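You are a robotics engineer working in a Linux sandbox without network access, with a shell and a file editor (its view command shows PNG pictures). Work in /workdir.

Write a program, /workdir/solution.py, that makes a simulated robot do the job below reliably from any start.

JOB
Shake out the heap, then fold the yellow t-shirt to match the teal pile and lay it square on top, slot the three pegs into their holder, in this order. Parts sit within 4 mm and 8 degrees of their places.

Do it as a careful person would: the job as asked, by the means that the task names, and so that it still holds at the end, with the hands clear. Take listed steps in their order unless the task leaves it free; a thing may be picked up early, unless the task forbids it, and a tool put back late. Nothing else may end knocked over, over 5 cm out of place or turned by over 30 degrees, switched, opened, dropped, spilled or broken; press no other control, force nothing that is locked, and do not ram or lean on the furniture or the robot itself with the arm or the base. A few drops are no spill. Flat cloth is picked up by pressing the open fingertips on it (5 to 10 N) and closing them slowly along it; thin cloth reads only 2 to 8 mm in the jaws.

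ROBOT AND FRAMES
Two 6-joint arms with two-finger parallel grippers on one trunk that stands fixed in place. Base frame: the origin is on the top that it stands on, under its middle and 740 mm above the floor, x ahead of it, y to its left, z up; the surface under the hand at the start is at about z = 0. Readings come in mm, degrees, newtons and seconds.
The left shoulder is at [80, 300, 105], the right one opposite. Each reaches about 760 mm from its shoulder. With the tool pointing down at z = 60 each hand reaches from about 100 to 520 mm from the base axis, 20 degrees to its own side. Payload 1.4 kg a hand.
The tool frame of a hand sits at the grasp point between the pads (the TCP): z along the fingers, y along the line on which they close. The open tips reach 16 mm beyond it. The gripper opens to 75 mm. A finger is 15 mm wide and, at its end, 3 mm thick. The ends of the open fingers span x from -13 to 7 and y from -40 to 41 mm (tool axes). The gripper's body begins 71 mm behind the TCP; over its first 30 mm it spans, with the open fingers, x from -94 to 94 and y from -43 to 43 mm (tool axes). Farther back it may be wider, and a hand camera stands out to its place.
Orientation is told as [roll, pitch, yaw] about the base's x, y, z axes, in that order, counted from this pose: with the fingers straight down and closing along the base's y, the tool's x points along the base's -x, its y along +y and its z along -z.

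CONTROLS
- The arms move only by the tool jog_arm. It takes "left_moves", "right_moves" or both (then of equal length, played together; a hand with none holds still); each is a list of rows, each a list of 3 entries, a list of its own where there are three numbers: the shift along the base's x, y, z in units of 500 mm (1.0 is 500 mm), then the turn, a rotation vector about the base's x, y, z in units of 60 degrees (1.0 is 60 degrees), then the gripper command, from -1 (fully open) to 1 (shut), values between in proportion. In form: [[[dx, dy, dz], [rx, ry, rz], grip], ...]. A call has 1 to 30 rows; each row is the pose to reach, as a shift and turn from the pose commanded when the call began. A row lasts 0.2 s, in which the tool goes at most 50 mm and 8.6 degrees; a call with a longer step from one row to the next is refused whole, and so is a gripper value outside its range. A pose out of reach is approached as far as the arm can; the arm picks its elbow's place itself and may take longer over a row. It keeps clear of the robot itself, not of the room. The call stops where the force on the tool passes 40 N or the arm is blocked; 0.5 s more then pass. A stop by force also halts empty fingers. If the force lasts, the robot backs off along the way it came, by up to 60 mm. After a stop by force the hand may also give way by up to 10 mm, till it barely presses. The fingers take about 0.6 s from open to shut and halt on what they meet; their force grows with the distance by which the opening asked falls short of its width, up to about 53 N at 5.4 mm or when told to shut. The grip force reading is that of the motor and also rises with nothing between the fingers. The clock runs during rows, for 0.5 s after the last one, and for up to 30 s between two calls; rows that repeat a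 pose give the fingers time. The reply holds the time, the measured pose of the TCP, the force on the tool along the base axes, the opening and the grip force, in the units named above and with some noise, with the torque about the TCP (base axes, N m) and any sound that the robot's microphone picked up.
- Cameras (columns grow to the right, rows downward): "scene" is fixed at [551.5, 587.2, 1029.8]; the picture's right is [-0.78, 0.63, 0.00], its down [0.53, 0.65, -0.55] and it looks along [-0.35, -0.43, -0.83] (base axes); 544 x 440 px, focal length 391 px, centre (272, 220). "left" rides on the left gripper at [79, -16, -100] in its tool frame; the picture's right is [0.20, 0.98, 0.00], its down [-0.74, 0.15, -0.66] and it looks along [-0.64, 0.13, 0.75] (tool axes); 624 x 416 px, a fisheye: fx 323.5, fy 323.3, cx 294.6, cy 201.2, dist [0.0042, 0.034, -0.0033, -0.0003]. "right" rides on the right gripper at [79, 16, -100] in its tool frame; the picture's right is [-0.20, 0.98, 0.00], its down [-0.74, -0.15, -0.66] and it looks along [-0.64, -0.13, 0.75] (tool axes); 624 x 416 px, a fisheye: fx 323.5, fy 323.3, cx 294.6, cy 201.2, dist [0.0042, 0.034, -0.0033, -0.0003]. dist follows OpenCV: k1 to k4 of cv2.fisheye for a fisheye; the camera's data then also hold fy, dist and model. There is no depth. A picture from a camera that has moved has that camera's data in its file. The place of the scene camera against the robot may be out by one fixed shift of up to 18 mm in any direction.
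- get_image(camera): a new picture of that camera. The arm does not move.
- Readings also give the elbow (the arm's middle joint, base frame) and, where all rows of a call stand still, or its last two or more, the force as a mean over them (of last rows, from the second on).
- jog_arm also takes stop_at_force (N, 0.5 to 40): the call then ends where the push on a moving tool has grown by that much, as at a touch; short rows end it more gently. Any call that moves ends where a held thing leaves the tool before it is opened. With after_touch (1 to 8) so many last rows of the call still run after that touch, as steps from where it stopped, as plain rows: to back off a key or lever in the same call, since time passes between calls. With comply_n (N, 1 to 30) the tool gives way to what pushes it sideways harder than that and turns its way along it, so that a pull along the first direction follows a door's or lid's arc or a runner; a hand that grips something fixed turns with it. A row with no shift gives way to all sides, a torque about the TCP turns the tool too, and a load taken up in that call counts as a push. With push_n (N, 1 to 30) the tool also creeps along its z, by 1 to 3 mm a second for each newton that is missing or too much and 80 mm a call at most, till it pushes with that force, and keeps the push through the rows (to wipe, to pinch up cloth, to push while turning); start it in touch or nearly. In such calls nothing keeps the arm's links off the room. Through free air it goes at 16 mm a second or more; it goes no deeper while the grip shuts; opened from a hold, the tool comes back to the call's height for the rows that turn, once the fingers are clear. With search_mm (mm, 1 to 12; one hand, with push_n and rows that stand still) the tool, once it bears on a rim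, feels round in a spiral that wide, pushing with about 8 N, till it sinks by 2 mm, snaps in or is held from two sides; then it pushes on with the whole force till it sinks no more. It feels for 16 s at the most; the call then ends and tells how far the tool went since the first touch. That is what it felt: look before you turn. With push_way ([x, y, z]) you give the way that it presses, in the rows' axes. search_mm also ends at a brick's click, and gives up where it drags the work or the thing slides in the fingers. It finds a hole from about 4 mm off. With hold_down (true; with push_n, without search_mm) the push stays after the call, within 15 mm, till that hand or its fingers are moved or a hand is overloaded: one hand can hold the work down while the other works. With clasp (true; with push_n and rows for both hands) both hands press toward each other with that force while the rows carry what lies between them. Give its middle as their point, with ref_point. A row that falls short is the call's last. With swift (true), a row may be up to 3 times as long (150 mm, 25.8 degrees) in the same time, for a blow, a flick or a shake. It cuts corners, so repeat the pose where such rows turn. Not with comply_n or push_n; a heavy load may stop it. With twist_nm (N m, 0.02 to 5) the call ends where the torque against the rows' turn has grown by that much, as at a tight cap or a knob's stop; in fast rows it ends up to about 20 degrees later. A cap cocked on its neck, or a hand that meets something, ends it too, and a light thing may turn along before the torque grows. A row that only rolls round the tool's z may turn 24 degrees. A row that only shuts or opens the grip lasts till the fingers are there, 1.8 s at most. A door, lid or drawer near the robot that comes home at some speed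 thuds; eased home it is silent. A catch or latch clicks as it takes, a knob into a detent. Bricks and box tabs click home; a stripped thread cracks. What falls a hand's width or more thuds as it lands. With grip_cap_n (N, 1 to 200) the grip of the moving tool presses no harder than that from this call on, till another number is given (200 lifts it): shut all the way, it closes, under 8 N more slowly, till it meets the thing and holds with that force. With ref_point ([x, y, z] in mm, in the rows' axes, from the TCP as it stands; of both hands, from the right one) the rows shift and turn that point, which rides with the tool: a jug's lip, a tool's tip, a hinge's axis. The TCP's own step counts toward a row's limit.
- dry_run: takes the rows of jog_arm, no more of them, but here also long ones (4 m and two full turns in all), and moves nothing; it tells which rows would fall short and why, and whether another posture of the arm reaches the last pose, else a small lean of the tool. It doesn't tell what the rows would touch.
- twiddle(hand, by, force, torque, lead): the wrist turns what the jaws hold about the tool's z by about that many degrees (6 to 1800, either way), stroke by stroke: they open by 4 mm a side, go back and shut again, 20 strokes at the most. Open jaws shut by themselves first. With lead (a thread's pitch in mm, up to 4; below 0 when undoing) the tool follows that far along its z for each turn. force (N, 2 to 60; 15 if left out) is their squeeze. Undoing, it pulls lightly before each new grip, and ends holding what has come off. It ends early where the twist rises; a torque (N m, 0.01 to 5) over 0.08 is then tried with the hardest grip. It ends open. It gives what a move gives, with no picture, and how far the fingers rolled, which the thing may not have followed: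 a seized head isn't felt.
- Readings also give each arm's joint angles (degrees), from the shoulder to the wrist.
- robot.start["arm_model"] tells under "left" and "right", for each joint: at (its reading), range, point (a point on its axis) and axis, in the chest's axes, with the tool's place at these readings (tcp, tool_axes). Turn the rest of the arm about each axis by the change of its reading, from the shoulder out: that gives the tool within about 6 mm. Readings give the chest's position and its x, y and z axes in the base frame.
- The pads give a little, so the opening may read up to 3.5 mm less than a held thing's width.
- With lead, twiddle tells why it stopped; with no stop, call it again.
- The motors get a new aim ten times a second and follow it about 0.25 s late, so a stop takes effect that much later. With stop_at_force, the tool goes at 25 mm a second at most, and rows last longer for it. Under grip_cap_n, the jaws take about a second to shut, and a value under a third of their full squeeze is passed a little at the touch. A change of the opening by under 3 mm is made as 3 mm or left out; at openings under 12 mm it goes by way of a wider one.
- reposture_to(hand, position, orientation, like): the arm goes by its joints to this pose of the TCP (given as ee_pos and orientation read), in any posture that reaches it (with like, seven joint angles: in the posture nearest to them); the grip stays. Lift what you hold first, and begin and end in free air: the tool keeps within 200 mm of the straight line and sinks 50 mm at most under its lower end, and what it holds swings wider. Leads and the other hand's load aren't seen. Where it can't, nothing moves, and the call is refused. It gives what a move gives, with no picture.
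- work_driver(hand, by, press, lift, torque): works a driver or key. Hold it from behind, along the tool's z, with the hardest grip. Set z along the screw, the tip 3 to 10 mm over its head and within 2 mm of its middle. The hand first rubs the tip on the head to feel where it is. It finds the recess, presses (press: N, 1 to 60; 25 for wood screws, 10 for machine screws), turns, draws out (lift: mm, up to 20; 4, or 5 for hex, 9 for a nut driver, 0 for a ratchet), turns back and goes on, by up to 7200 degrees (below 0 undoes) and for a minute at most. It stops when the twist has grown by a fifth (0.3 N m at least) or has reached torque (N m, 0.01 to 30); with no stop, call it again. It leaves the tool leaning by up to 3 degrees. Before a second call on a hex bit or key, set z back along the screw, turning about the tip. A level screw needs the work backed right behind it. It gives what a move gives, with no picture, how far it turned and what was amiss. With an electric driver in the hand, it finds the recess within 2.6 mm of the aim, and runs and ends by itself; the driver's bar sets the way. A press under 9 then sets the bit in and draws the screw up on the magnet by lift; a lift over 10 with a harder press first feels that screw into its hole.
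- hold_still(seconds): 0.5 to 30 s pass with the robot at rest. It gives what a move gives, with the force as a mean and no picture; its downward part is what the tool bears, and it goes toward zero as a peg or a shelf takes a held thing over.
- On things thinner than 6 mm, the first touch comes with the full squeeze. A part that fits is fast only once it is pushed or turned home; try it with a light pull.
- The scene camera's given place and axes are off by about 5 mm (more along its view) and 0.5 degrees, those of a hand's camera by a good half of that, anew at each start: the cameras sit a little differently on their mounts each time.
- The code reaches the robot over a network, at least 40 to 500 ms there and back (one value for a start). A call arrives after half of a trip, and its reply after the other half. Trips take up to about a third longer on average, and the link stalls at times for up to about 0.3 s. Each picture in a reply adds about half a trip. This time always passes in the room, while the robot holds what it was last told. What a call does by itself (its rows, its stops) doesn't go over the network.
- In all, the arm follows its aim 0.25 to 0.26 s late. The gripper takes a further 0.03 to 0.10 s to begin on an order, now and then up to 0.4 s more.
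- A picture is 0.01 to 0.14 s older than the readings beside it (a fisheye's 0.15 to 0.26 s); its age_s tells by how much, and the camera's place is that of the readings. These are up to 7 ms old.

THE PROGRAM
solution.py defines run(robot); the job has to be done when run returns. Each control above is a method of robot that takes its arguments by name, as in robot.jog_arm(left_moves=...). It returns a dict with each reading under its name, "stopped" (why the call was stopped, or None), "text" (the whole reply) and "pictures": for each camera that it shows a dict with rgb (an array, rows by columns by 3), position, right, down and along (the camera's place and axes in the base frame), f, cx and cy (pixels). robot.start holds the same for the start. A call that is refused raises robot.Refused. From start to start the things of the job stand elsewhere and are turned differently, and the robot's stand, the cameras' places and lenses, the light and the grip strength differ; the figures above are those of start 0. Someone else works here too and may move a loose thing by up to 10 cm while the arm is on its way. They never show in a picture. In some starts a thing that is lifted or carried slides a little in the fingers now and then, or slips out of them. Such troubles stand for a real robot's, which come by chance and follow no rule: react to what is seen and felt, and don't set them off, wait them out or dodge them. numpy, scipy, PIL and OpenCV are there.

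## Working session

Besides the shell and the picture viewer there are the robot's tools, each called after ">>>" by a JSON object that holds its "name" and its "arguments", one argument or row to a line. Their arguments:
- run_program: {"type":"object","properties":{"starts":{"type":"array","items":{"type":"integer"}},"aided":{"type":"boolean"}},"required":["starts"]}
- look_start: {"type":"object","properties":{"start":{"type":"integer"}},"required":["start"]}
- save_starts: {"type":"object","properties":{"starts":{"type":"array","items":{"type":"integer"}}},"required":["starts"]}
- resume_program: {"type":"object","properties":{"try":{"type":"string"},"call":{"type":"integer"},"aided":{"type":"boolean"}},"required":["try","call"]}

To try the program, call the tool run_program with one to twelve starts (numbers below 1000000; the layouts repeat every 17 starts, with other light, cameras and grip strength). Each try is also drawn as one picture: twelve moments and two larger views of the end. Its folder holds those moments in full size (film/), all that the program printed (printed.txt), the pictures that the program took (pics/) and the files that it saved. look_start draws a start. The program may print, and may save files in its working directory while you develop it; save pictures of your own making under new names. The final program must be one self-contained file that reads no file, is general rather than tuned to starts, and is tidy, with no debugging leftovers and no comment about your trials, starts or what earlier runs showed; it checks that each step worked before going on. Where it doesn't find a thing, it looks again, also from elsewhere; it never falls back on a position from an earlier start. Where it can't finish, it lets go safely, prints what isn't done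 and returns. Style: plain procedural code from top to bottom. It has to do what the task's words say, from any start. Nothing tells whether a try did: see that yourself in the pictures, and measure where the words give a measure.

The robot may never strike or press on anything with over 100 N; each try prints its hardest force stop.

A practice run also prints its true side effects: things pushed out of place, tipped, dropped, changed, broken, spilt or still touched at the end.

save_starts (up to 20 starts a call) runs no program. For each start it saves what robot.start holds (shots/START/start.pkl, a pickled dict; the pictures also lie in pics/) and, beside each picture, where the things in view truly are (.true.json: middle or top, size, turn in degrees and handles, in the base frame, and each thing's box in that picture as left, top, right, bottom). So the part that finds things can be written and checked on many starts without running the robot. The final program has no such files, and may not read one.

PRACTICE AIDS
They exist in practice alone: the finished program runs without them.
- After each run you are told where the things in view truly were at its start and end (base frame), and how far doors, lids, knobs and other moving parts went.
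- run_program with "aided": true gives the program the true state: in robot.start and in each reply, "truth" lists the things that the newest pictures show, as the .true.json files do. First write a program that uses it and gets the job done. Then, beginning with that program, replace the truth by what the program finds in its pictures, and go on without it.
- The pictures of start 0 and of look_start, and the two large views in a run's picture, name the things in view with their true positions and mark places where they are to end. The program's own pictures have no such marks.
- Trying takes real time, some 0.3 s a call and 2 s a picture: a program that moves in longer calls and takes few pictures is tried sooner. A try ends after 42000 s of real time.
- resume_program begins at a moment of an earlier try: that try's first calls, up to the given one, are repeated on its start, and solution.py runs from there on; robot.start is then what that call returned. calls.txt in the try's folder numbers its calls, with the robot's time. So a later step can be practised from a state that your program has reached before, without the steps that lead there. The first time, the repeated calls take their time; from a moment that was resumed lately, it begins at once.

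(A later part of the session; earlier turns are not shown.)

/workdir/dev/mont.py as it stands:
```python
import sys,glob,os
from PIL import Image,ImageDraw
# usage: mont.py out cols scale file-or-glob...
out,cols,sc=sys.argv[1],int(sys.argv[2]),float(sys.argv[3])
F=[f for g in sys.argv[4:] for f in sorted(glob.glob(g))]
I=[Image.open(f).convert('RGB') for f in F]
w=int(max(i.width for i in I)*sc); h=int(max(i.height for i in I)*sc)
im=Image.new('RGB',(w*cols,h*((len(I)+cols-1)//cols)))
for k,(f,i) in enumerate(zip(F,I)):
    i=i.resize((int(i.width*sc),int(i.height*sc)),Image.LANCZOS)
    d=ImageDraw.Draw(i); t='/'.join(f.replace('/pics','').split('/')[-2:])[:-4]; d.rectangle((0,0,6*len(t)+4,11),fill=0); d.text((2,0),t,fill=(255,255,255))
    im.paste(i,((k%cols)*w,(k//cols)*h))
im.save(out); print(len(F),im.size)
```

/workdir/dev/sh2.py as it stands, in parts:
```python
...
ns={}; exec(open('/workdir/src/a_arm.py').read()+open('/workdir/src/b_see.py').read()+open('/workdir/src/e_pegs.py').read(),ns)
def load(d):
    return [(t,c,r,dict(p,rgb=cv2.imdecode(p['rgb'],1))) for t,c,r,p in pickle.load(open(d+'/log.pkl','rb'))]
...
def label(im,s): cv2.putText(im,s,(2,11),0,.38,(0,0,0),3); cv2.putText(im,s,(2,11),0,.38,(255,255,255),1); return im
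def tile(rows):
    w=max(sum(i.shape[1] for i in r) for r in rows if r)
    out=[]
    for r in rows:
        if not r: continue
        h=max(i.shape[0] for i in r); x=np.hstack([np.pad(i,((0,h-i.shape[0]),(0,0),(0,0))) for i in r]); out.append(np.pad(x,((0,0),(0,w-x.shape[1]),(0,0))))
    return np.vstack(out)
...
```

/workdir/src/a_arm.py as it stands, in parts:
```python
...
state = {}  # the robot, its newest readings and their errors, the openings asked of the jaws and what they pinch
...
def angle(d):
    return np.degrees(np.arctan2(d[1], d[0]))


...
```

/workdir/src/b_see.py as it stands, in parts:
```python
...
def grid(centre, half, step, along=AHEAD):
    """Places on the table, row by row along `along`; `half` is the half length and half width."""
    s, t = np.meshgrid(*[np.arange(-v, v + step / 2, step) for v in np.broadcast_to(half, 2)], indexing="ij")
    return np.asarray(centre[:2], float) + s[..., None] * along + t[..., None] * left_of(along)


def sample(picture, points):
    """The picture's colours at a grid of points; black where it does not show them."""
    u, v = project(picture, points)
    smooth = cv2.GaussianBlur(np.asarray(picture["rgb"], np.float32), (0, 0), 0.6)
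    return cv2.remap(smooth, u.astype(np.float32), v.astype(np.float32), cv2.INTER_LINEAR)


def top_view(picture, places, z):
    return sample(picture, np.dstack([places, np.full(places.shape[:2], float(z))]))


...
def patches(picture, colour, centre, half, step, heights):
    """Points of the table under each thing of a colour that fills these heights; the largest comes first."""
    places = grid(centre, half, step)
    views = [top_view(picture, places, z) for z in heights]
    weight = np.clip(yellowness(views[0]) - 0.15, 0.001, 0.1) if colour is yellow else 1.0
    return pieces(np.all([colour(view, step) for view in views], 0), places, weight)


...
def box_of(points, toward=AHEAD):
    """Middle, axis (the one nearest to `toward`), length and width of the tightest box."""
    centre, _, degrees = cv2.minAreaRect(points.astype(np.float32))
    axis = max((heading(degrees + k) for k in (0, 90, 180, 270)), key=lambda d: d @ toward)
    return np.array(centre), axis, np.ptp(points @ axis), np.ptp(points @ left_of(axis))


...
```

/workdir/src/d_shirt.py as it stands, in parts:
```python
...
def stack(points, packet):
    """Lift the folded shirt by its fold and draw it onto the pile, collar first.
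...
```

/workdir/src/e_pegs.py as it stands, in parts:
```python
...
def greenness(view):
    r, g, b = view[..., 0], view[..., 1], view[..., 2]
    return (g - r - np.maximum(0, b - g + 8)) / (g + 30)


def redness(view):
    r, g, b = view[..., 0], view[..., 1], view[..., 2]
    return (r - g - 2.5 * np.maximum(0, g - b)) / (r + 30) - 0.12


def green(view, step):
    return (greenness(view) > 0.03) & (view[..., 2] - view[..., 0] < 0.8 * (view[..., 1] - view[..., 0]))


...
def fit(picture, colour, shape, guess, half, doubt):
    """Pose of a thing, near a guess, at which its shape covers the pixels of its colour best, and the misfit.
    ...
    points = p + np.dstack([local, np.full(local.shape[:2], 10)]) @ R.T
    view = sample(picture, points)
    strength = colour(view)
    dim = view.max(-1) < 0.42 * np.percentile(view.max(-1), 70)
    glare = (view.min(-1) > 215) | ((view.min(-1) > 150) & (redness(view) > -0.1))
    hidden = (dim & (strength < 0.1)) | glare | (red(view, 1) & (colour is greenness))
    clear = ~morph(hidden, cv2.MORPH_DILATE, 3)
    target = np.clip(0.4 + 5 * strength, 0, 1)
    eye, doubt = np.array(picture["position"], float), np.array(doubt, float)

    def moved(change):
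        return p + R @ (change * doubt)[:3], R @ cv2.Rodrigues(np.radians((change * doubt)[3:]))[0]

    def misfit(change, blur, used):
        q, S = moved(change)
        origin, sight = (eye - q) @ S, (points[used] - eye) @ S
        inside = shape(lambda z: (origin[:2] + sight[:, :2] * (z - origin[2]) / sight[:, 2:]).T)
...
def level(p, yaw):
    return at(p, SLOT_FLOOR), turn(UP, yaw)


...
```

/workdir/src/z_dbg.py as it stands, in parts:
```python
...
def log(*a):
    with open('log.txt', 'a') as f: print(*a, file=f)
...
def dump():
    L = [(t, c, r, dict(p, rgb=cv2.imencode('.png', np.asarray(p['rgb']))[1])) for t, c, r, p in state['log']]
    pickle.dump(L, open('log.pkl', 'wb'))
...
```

```bash
cd /workdir; cat > dev/rail2.py <<'E'
import sys,pickle; sys.path.insert(0,'/workdir/dev')
from sh2 import *
globals().update({k:v for k,v in ns.items() if not k.startswith('__')})
C=pickle.load(open('/tmp/rail.pkl','rb'))
def direct(p,H,e,slot):
    xs=np.arange(-62,-10,.25)
    def line(y0,y1,z):
        ys=np.arange(y0,y1,1.); P=np.stack(np.meshgrid(xs,ys,indexing='ij')+[np.full((len(xs),len(ys)),float(z))],-1)
        return sample(p,H[0]+P@H[1].T)
    y=slot+e[1]
    r=redness(line(y-3,y+4,16)).mean(1); g=greenness(line(y-8,y+9,8)).mean(1); g2=greenness(line(y-8,y+9,16)).mean(1)
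    def cross(v,t):
        i=np.argmax(v>t); return xs[i]
    return cross(r,0.0),cross(g,0.0)
R=[]
for d,n,p,H,e,tw,slot,u,v,tilt in C:
    a,b=direct(p,H,e,slot); R.append((u,e[0],a+38,b+47,tilt,slot))
R=np.array(R)
for name,x in (('fit',R[:,1]),('peg only',R[:,2]),('direct',R[:,2]-R[:,3])):
    err=x-R[:,0]; print(name,np.median(err).round(2),err.std().round(2),np.percentile(err,[1,5,25,75,95,99]).round(1))
print('wall',np.percentile(R[:,3],[1,5,25,50,75,95,99]))
err=R[:,2]-R[:,3]-R[:,0]
for i in np.argsort(-abs(err-np.median(err)))[:8]: print(C[i][:2],R[i].round(1))
E
python dev/rail2.py
```

```text
Traceback (most recent call last):
  File "/workdir/dev/rail2.py", line 17, in <module>
    a,b=direct(p,H,e,slot); R.append((u,e[0],a+38,b+47,tilt,slot))
        ~~~~~~^^^^^^^^^^^^
  File "/workdir/dev/rail2.py", line 11, in direct
    r=redness(line(y-3,y+4,16)).mean(1); g=greenness(line(y-8,y+9,8)).mean(1); g2=greenness(line(y-8,y+9,16)).mean(1)
              ~~~~^^^^^^^^^^^^
  File "/workdir/dev/rail2.py", line 8, in line
    ys=np.arange(y0,y1,1.); P=np.stack(np.meshgrid(xs,ys,indexing='ij')+[np.full((len(xs),len(ys)),float(z))],-1)
                                       ~~~~~~~~~~~~~~~~~~~~~~~~~~~~~~~~^~~~~~~~~~~~~~~~~~~~~~~~~~~~~~~~~~~~~~
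TypeError: can only concatenate tuple (not "list") to tuple
```

```bash
cd /workdir; sed -i "s/np.stack(np.meshgrid(xs,ys,indexing='ij')+/np.stack(list(np.meshgrid(xs,ys,indexing='ij'))+/" dev/rail2.py; python dev/rail2.py
```

```text
fit 2.06 1.91 [-0.1  0.2  1.   3.4  6.2  9.5]
peg only 1.1 0.92 [-0.2  0.2  0.6  1.5  3.   4.5]
direct 0.3 0.56 [-0.9 -0.5 -0.1  0.7  1.2  1.9]
wall [-0.25  0.    0.25  0.75  1.25  2.25  4.23]
('025_start1', 127) [ -0.4   6.5   3.8   2.    2.  -30. ]
('025_start4', 112) [  1.6   3.9   4.5   1.    2.  -30. ]
('024_start15', 186) [-1.   2.5 -0.2  2.   1.  -0. ]
('025_start8', 65) [0.2 3.6 2.8 0.8 2.  0. ]
('025_start1', 141) [  1.3   9.3   6.5   3.5   1.  -30. ]
('024_start13', 252) [ 1.6  2.5  2.2  1.8  3.  -0. ]
('024_start6', 280) [ -0.9   2.6   1.    0.5   2.  -30. ]
('025_start6', 85) [ 1.   2.8  1.2  1.   3.  -0. ]
```

```bash
cd /workdir; cat > dev/dip.py <<'E'
import sys,re,numpy as np,ast,glob
R=[]
for d in sorted(glob.glob('runs/025_*')):
    pend=None
    def rel(S=False):
        h=[t for t in T if t[0]=='peg h']; p=[t for t in T if t[0]=='red p']
        if not h or not p: return None
        h=h[0]; p=min(p,key=lambda t:np.linalg.norm(np.subtract(t[1][:2],tip)*[.3,1])+(0 if S else -3*t[1][2])); a=np.radians(h[2]-90); dd=np.subtract(p[1],h[1])[:2]
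        u,v=dd@[np.cos(a),np.sin(a)],dd@[-np.sin(a),np.cos(a)]; v-=30*np.round(v/30)
        return u,v,p[1][2],h[1][0]
    for l in open(d+'/log.txt'):
        m=re.match(r"    right \[(.*?)\]",l)
        if m: tip=np.array(m[1].split(),float)[:2]
        m=re.match(r"  TRUTH #(\d+) (\(.*)",l)
        if m:
            T=ast.literal_eval('['+m[2].replace(') (','),(')+']')
            if pend=='D': row+=[*rel()]
            if pend=='S': row+=[*rel(True)]; R.append(row)
            pend=None
        m=re.match(r"  held 8 \[(.*?)\] (\S+) misfit (\S+)",l)
        if m: row=[int(d.split('start')[1]),*[float(x) for x in m[1].split()][:2],*rel()]
        m=re.match(r"  dipped (\S+) \[(.*?)\]",l)
        if m: row+=[float(m[1]),*[float(x) for x in m[2].split()][:2]]; pend='D'
        m=re.match(r"  SANK (\S+) at \[(.*?)\]",l)
        if m: row+=[]; sank=[float(m[1]),float(m[2].split()[0])]; pend='S'; row+=sank
R=np.array(R)
# 0 start,1 e0,2 e1,3 ur,4 vr,5 zr,6 hx,7 dip,8 ex,9 ey,10 ud,11 vd,12 zd,13 hxd,14 sank,15 at,16 uf,17 vf,18 zf,19 hxf
pred=1.3-(R[:,1]-R[:,3])+R[:,8]
print('arm err x',R[:,8].mean().round(1),R[:,8].std().round(1),'resid',(R[:,10]-pred).mean().round(1),(R[:,10]-pred).std().round(1))
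print('holder drag rail->dip',(R[:,13]-R[:,6]).mean().round(1),'dip->end',(R[:,19]-R[:,13]).mean().round(1),(R[:,19]-R[:,13]).std().round(1))
for r in R[np.argsort(R[:,10])]: print('s%2d pred %5.1f ud %5.1f vd %3.0f zd %d dip %5.1f -> uf %5.1f zf %d sank %4.1f drag %d'%(r[0],1.3-(r[1]-r[3])+r[8],r[10],r[11],r[12],r[7],r[16],r[18],r[14],r[19]-r[13]))
E
python dev/dip.py
```

```text
arm err x -0.4 0.9 resid -0.1 1.0
holder drag rail->dip 0.0 dip->end -4.0 2.7
s 1 pred  -9.5 ud -12.1 vd  -6 zd 29 dip  -1.3 -> uf -11.7 zf 25 sank -0.6 drag 0
s 1 pred  -6.9 ud -10.3 vd  -6 zd 29 dip  -0.8 -> uf  -9.2 zf 25 sank -0.6 drag -8
s 8 pred  -6.2 ud  -8.6 vd  -6 zd 29 dip  -0.1 -> uf -10.9 zf 25 sank -0.5 drag 0
s 1 pred  -6.7 ud  -7.4 vd   7 zd 28 dip  -1.0 -> uf  -7.7 zf 25 sank  1.1 drag 0
s 4 pred  -5.7 ud  -5.0 vd   4 zd 28 dip  -1.7 -> uf  -6.4 zf 25 sank -0.7 drag -5
s15 pred  -4.0 ud  -4.9 vd  -0 zd 27 dip  -4.9 -> uf  -6.9 zf 22 sank  3.2 drag -1
s 1 pred  -4.5 ud  -4.8 vd   4 zd 29 dip   0.6 -> uf  -4.9 zf 24 sank  0.3 drag -5
s 1 pred  -3.5 ud  -4.7 vd  -4 zd 28 dip  -5.5 -> uf  -4.1 zf 21 sank  4.6 drag -10
s15 pred  -4.0 ud  -4.5 vd  -0 zd 28 dip  -1.4 -> uf  -6.9 zf 24 sank  0.4 drag 0
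s 8 pred  -3.4 ud  -4.1 vd   1 zd 29 dip   0.3 -> uf  -2.8 zf 25 sank  0.2 drag -5
s15 pred  -3.6 ud  -4.1 vd   3 zd 29 dip  -1.8 -> uf  -4.0 zf 24 sank  1.8 drag -1
s16 pred  -4.7 ud  -3.5 vd  -1 zd 27 dip  -5.3 -> uf  -3.5 zf 22 sank  2.8 drag -5
s15 pred  -2.8 ud  -3.5 vd   2 zd 30 dip   0.3 -> uf  -7.2 zf 25 sank -0.3 drag -1
s 8 pred  -2.7 ud  -3.2 vd   2 zd 28 dip  -2.7 -> uf  -3.0 zf 22 sank  3.4 drag -7
s16 pred  -2.6 ud  -3.0 vd  -1 zd 27 dip  -0.1 -> uf  -1.0 zf 18 sank  6.6 drag -12
s15 pred  -1.9 ud  -3.0 vd  -2 zd 25 dip  -4.6 -> uf  -2.0 zf 17 sank  6.4 drag -5
s15 pred  -3.5 ud  -3.0 vd   3 zd 29 dip   0.3 -> uf  -3.0 zf 25 sank -0.2 drag -5
s 6 pred  -3.1 ud  -3.0 vd   0 zd 29 dip  -0.4 -> uf  -6.5 zf 25 sank -0.0 drag -2
s 8 pred  -2.4 ud  -2.9 vd  -1 zd 29 dip  -1.4 -> uf  -3.0 zf 23 sank  1.4 drag -6
s 4 pred  -2.4 ud  -2.6 vd  -2 zd 27 dip   2.4 -> uf  -3.0 zf 25 sank -0.3 drag -2
s 1 pred  -2.3 ud  -2.4 vd   4 zd 28 dip  -0.9 -> uf  -3.1 zf 22 sank  2.2 drag -6
s12 pred  -1.7 ud  -2.1 vd   1 zd 26 dip  -1.8 -> uf  -2.0 zf 17 sank  7.1 drag -3
s13 pred  -2.5 ud  -2.1 vd   3 zd 28 dip   0.3 -> uf  -1.3 zf 19 sank  5.2 drag -6
s 4 pred  -1.7 ud  -2.0 vd   0 zd 24 dip  -0.7 -> uf  -2.0 zf 20 sank  5.3 drag 0
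s 6 pred  -1.8 ud  -2.0 vd  -2 zd 26 dip  -5.9 -> uf  -2.0 zf 18 sank  6.0 drag -5
s 6 pred  -3.0 ud  -2.0 vd   0 zd 28 dip  -0.8 -> uf  -2.0 zf 25 sank -0.4 drag -6
s 2 pred  -2.6 ud  -2.0 vd   0 zd 25 dip  -5.9 -> uf  -2.0 zf 18 sank  7.1 drag -5
s15 pred  -1.4 ud  -2.0 vd  -1 zd 25 dip  -6.0 -> uf  -1.0 zf 18 sank  6.3 drag -8
s 8 pred  -1.4 ud  -1.9 vd  -3 zd 23 dip  -7.2 -> uf  -2.5 zf 20 sank  4.4 drag -6
s 1 pred  -2.2 ud  -1.1 vd   3 zd 22 dip  -6.9 -> uf  -1.9 zf 16 sank  7.8 drag -4
s 8 pred  -1.5 ud  -1.1 vd  -2 zd 22 dip  -7.9 -> uf  -2.2 zf 18 sank  5.9 drag -1
s12 pred  -0.6 ud  -0.9 vd  -2 zd 24 dip  -7.9 -> uf  -0.7 zf 17 sank  7.8 drag -2
s 1 pred  -0.5 ud  -0.8 vd  -4 zd 23 dip  -8.0 -> uf  -2.6 zf 17 sank  7.1 drag -6
s 4 pred  -1.3 ud  -0.5 vd   2 zd 25 dip  -6.4 -> uf  -1.5 zf 25 sank  0.6 drag -2
s16 pred   0.0 ud   0.0 vd   0 zd 25 dip  -6.8 -> uf  -1.0 zf 17 sank  6.8 drag -4
s 4 pred  -0.2 ud   0.0 vd  -2 zd 23 dip  -3.1 -> uf  -1.0 zf 18 sank  7.0 drag -6
s 3 pred  -0.9 ud   0.3 vd  -3 zd 27 dip  -1.9 -> uf  -2.0 zf 17 sank  7.4 drag -6
s12 pred  -0.3 ud   0.5 vd  -3 zd 22 dip  -9.0 -> uf  -1.7 zf 17 sank  7.4 drag -3
s 3 pred   0.2 ud   0.6 vd   2 zd 27 dip  -1.6 -> uf  -1.1 zf 17 sank  7.7 drag -4
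s 3 pred   1.2 ud   0.9 vd   2 zd 23 dip  -5.0 -> uf  -1.2 zf 20 sank  3.7 drag -4
s 2 pred   0.1 ud   1.0 vd  -1 zd 25 dip  -6.1 -> uf  -2.0 zf 17 sank  7.6 drag -2
s 6 pred  -0.6 ud   1.5 vd   1 zd 20 dip -12.9 -> uf  -2.0 zf 17 sank  8.4 drag -2
s 2 pred   1.5 ud   1.6 vd   4 zd 24 dip  -4.6 -> uf  -3.5 zf 21 sank  4.0 drag -2
s13 pred   1.3 ud   1.8 vd   5 zd 27 dip  -0.6 -> uf  -2.1 zf 19 sank  5.8 drag -5
s 4 pred   0.3 ud   2.0 vd   6 zd 24 dip  -6.4 -> uf  -2.0 zf 19 sank  6.3 drag -2
s13 pred   0.6 ud   2.1 vd  -3 zd 25 dip  -7.5 -> uf  -1.0 zf 19 sank  6.6 drag -4
```

```bash
cd /workdir; cat > dev/slot2.py <<'E'
import sys,glob,pickle; sys.path.insert(0,'/workdir/dev')
from sh2 import *
ns['log']=lambda *a:None; ns['show']=lambda P:''; ns['V']=dict(aside=6)
res=[]
for d in sorted(glob.glob('runs/02[1245]_*')+glob.glob('runs/019_*')):
    for t,c,r,p in load(d):
        if 'survey_pegs' in t and c=='right' and r.get('truth'):
            H=[k for k in r['truth'] if 'holder' in k['name']]
            if not H: continue
            a=np.radians(H[0]['yaw']-90); h=None
            for slot in (30,0,-30):
                full=[k for k in r['truth'] if 'red' in k['name'] and np.linalg.norm(np.array(k['centre'][:2])-H[0]['centre'][:2]-slot*np.array([-np.sin(a),np.cos(a)]))<12]
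                if not full: continue
                h=h or ns['holder_in'](p)
                if not h: break
                k=full[0]; dd=np.array(k['centre'][:2])-H[0]['centre'][:2]
                res.append((d[5:],r['n'],slot,p,h,dd@[np.cos(a),np.sin(a)],dd@[-np.sin(a),np.cos(a)]-slot,k['centre'][2],k['tilt']))
pickle.dump(res,open('/tmp/slot2.pkl','wb')); print(len(res),sum(r[7]>18 for r in res))
E
time python dev/slot2.py; python - <<'E'
import pickle,sys; sys.path.insert(0,'/workdir/dev')
from sh2 import *
R=pickle.load(open('/tmp/slot2.pkl','rb')); ims=[]
seen=set()
for r in R:
    if 18<r[7]<23 and r[0] not in seen:
        seen.add(r[0]); u,v=ns['project'](r[3],r[4][0]+r[4][1]@[0,0,12]); u,v=int(u),int(v)
        im=np.pad(r[3]['rgb'],((100,100),(100,100),(0,0)))[v+10:v+190,u+10:u+190,::-1]
        ims.append(label(cv2.resize(im,None,fx=1.7,fy=1.7),'%s #%d slot %d u%.0f z%d'%(r[0],r[1],r[2],r[5],r[7])))
cv2.imwrite('/tmp/m.png',tile([ims[i:i+4] for i in range(0,min(12,len(ims)),4)]))
E
```

```text
310 30
real	0m50.967s
user	1m23.505s
sys	0m1.027s
```

View /tmp/m.png

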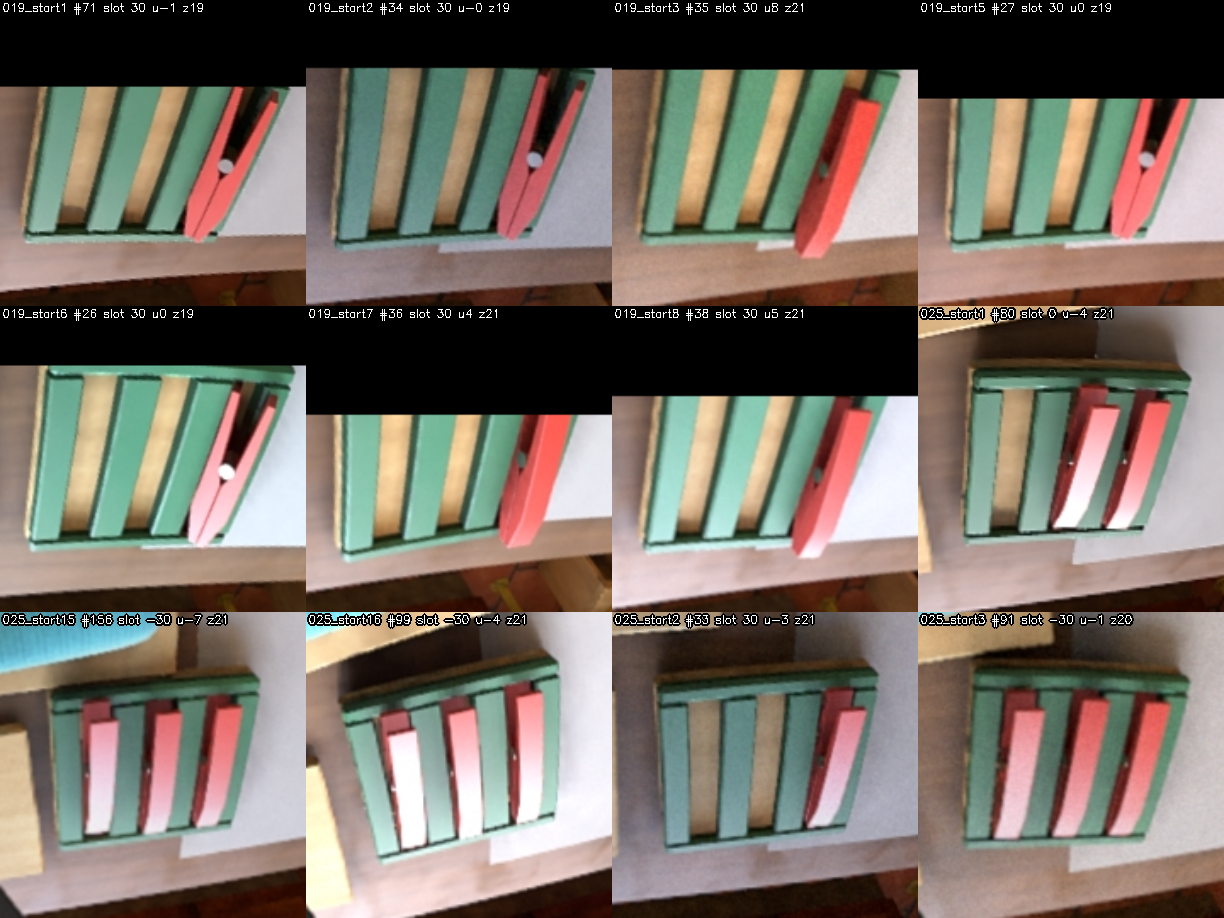

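```bash
cd /workdir; ls runs/025_start6/v*.jpg | tail -9; python dev/mont.py /tmp/m.png 3 0.66 $(ls runs/025_start6/v*.jpg | tail -8); grep -v "^    right\|fly" runs/025_start6/log.txt | tail -42 | cut -c1-200
```

```text
runs/025_start6/v098_slot_pegs.survey_pegs_right.jpg
runs/025_start6/v100_slot_pegs.pick_peg_right.jpg
runs/025_start6/v104_slot_pegs.survey_pegs_right.jpg
runs/025_start6/v106_slot_pegs.survey_pegs.find_holder_scene.jpg
runs/025_start6/v108_slot_pegs.survey_pegs_right.jpg
runs/025_start6/v110_slot_pegs.survey_pegs_right.jpg
runs/025_start6/v112_slot_pegs.survey_pegs_right.jpg
runs/025_start6/v114_slot_pegs.survey_pegs.find_holder_scene.jpg
runs/025_start6/v115_job_scene.jpg
8 (1233, 870)
#96 slot_pegs.insert_peg.release_peg t 133.6 wall 569  
  TRUTH #98 ('peg h', [481.0, -390.0, 8.0], 89.0, 0) ('red p', [497.0, -587.0, 17.0], 90.0, 0) ('red p', [479.0, -390.0, 17.0], 89.0, 0) ('red p', [480.0, -360.0, 17.0], 89.0, 0)
  holder [ 469.  -381.1    1.6] [ 2.3  4.  -4.2] misfit 0.028
  seated 30.0 [-0.4 -1.1 -0. ] [ 0.  -0.   0.5] aside 1.5 misfit 0.001
  seated 0.0 [-0.4 -0.7 -0. ] [-0.   0.  -0.5] aside 1.0 misfit 0.008
  red [ 471. -352.] -6 73 18
  red [ 466. -382.] -6 69 16
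  red [ 463. -572.] 0 63 17
  TRUTH #100 ('peg h', [481.0, -390.0, 8.0], 89.0, 0) ('red p', [497.0, -587.0, 17.0], 90.0, 0) ('red p', [479.0, -390.0, 17.0], 89.0, 0) ('red p', [480.0, -360.0, 17.0], 89.0, 0)
  red [ 451. -576.] 0 16 12
  peg [ 471.7 -576.     8. ] [-0.  -0.  -5.3] misfit 1.385 was [ 471.1 -571.7    8. ] [0. 0. 0.]
SETBACK the peg is not where it was seen
#101 slot_pegs.release_peg.go t 139.3 wall 584  
#102 slot_pegs.release_peg.go t 140.6 wall 589  
  TRUTH #104 ('peg h', [481.0, -390.0, 8.0], 89.0, 0) ('red p', [497.0, -587.0, 17.0], 90.0, 0) ('red p', [479.0, -390.0, 17.0], 89.0, 0) ('red p', [480.0, -360.0, 17.0], 89.0, 0)
#105 slot_pegs.survey_pegs.find_holder t 144.4 wall 598  
    left [150.1 534.5 149.5] err [ 5. -0. -1.] [-0.2, -13.5, 69.7] F [-1.2, -0.8, -0.3] w 75.0
  TRUTH #106 ('peg h', [481.0, -390.0, 8.0], 89.0, 0) ('red p', [497.0, -587.0, 17.0], 90.0, 0) ('red p', [479.0, -390.0, 17.0], 89.0, 0) ('red p', [480.0, -360.0, 17.0], 89.0, 0) ('laund', [289.0, -4
  TRUTH #106 {'centre': [357.0, 186.0, 33.0], 'corners': [[283.0, 285.0, 5.0], [257.0, 235.0, 1.0], [385.0, 74.0, 6.0], [451.0, 168.0, 18.0]], 'top_z': 115.0, 'own_corners': [[292.0, 183.0, 2.0], [347
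  TRUTH pile [287.0, -481.0, 39.0] 87.0
  TRUTH #108 ('peg h', [481.0, -390.0, 8.0], 89.0, 0) ('red p', [497.0, -587.0, 17.0], 90.0, 0) ('red p', [479.0, -390.0, 17.0], 89.0, 0) ('red p', [480.0, -360.0, 17.0], 89.0, 0)
  holder [ 478.2 -376.8    5.2] [ 3.5  3.3 -3.8] misfit 0.109
  seated 30.0 [-0.2 -0.7 -0. ] [-0.  -0.   0.5] aside 1.0 misfit 0.012
  seated 0.0 [-0.3 -0.3  0. ] [-0.  -0.  -0.1] aside 0.3 misfit 0.02
  red [ 485. -341.] -9 75 24
  red [ 480. -373.] -8 76 23
  TRUTH #110 ('peg h', [481.0, -390.0, 8.0], 89.0, 0) ('red p', [497.0, -587.0, 17.0], 90.0, 0) ('red p', [479.0, -390.0, 17.0], 89.0, 0) ('red p', [480.0, -360.0, 17.0], 89.0, 0)
  holder [ 455.9 -394.4   -5.7] [ 0.5  4.7 -3.4] misfit 0.058
  seated 30.0 [-0.1 -0.1 -0. ] [ 0.  -0.   0.1] aside 0.1 misfit 0.0
  seated 0.0 [ 0.   0.1 -0. ] [-0.   0.  -0.3] aside 0.3 misfit 0.006
  red [ 447. -390.] 0 62 17
  red [ 433. -362.] 0 30 16
  TRUTH #112 ('peg h', [481.0, -390.0, 8.0], 89.0, 0) ('red p', [497.0, -587.0, 17.0], 90.0, 0) ('red p', [479.0, -390.0, 17.0], 89.0, 0) ('red p', [480.0, -360.0, 17.0], 89.0, 0)
#113 slot_pegs.survey_pegs.find_holder t 154.9 wall 630  
    left [147.9 535.  148.3] err [ 2.  0. -2.] [-0.2, -13.5, 70.1] F [1.3, 0.3, 1.5] w 75.0
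  TRUTH #114 ('peg h', [481.0, -390.0, 8.0], 89.0, 0) ('red p', [497.0, -587.0, 17.0], 90.0, 0) ('red p', [479.0, -390.0, 17.0], 89.0, 0) ('red p', [480.0, -360.0, 17.0], 89.0, 0) ('laund', [289.0, -4
  TRUTH #114 {'centre': [357.0, 186.0, 33.0], 'corners': [[283.0, 285.0, 5.0], [257.0, 235.0, 1.0], [385.0, 74.0, 6.0], [451.0, 168.0, 18.0]], 'top_z': 115.0, 'own_corners': [[292.0, 183.0, 2.0], [347
  TRUTH pile [287.0, -481.0, 39.0] 87.0
STOPPED the holder or a peg is not in sight
  TRUTH #115 ('peg h', [481.0, -390.0, 8.0], 89.0, 0) ('red p', [497.0, -587.0, 17.0], 90.0, 0) ('red p', [479.0, -390.0, 17.0], 89.0, 0) ('red p', [480.0, -360.0, 17.0], 89.0, 0) ('laund', [289.0, -4
  TRUTH #115 {'centre': [357.0, 186.0, 33.0], 'corners': [[283.0, 285.0, 5.0], [257.0, 235.0, 1.0], [385.0, 74.0, 6.0], [451.0, 168.0, 18.0]], 'top_z': 115.0, 'own_corners': [[292.0, 183.0, 2.0], [347
  TRUTH pile [287.0, -481.0, 39.0] 87.0
```

View /tmp/m.png

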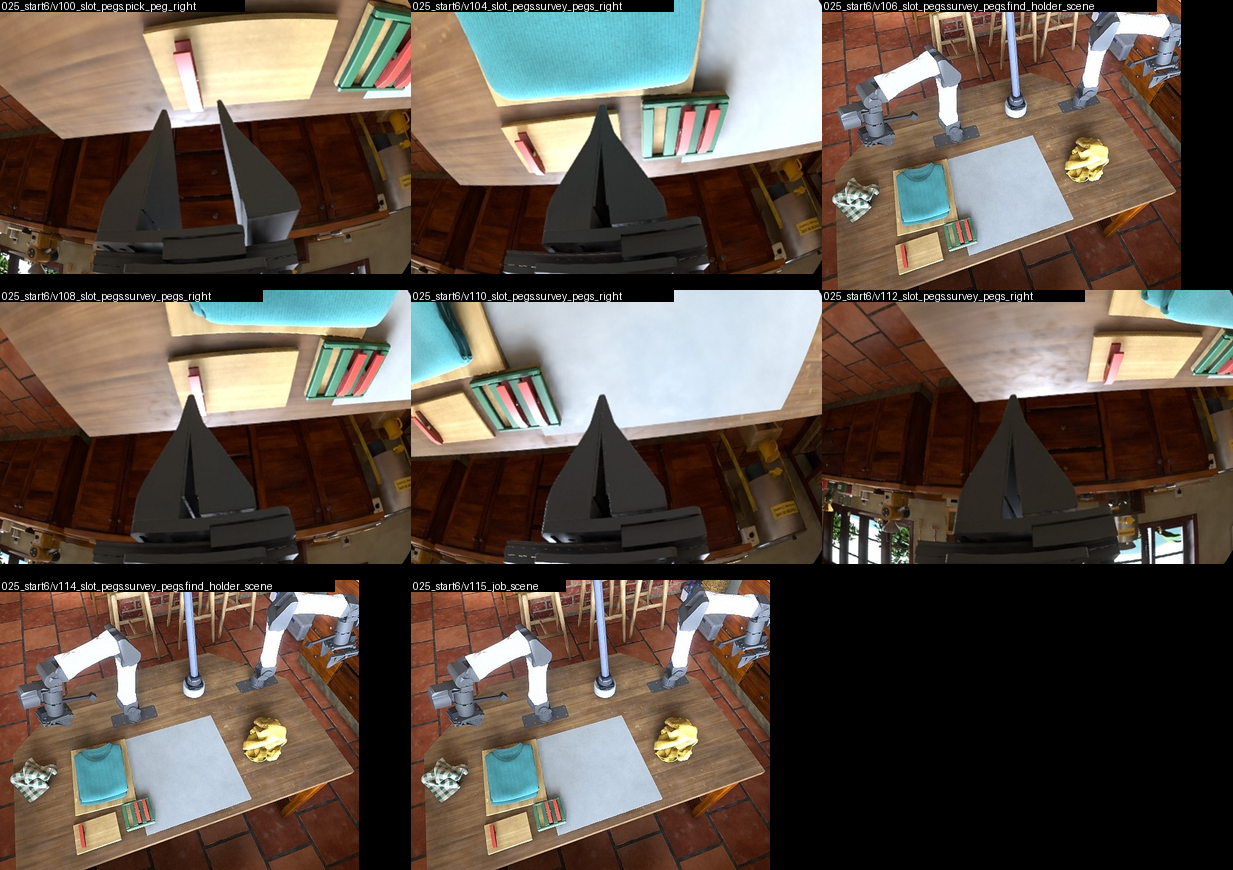

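```bash
cd /workdir; python - <<'E'
import sys; sys.path.insert(0,'/workdir/dev')
from sh2 import *
globals().update({k:v for k,v in ns.items() if not k.startswith('__')})
ns['log']=print; ns['show']=lambda P:(P[0].round(),round(angle(P[1][:,0]))); ns['V']=dict(aside=6)
L={r['n']:p for t,c,r,p in load('runs/025_start6')}
p=L[104]
for q in patches(p, green_block, np.array(p["position"]) + [80, 0, 0], 300, 2, (12,)): print([np.round(x) for x in box_of(q)])
pl=grid((450,-450),200,1); v=top_view(p,pl,12); ims=[v[...,::-1].astype(np.uint8),np.dstack([green(v,1)*255]*3).astype(np.uint8)]
pg,m=fit(L[100],redness,peg_shape,level((471,-572),0),(55,16),(8,5,1,.3,.5,8)); view,target,clear,model=state['fit']; print(m)
x=np.hstack([view[...,::-1],*[np.dstack([a*255.]*3) for a in (target,clear,model)]]); ims.append(cv2.resize(np.clip(x,0,255).astype(np.uint8),None,fx=3.5,fy=3.5))
cv2.imwrite('/tmp/m.png',tile([ims]))
E
```

```text
[array([ 524., -389.]), array([ 1., -0.]), np.float64(140.0), np.float64(122.0)]
1.297814853550012
```

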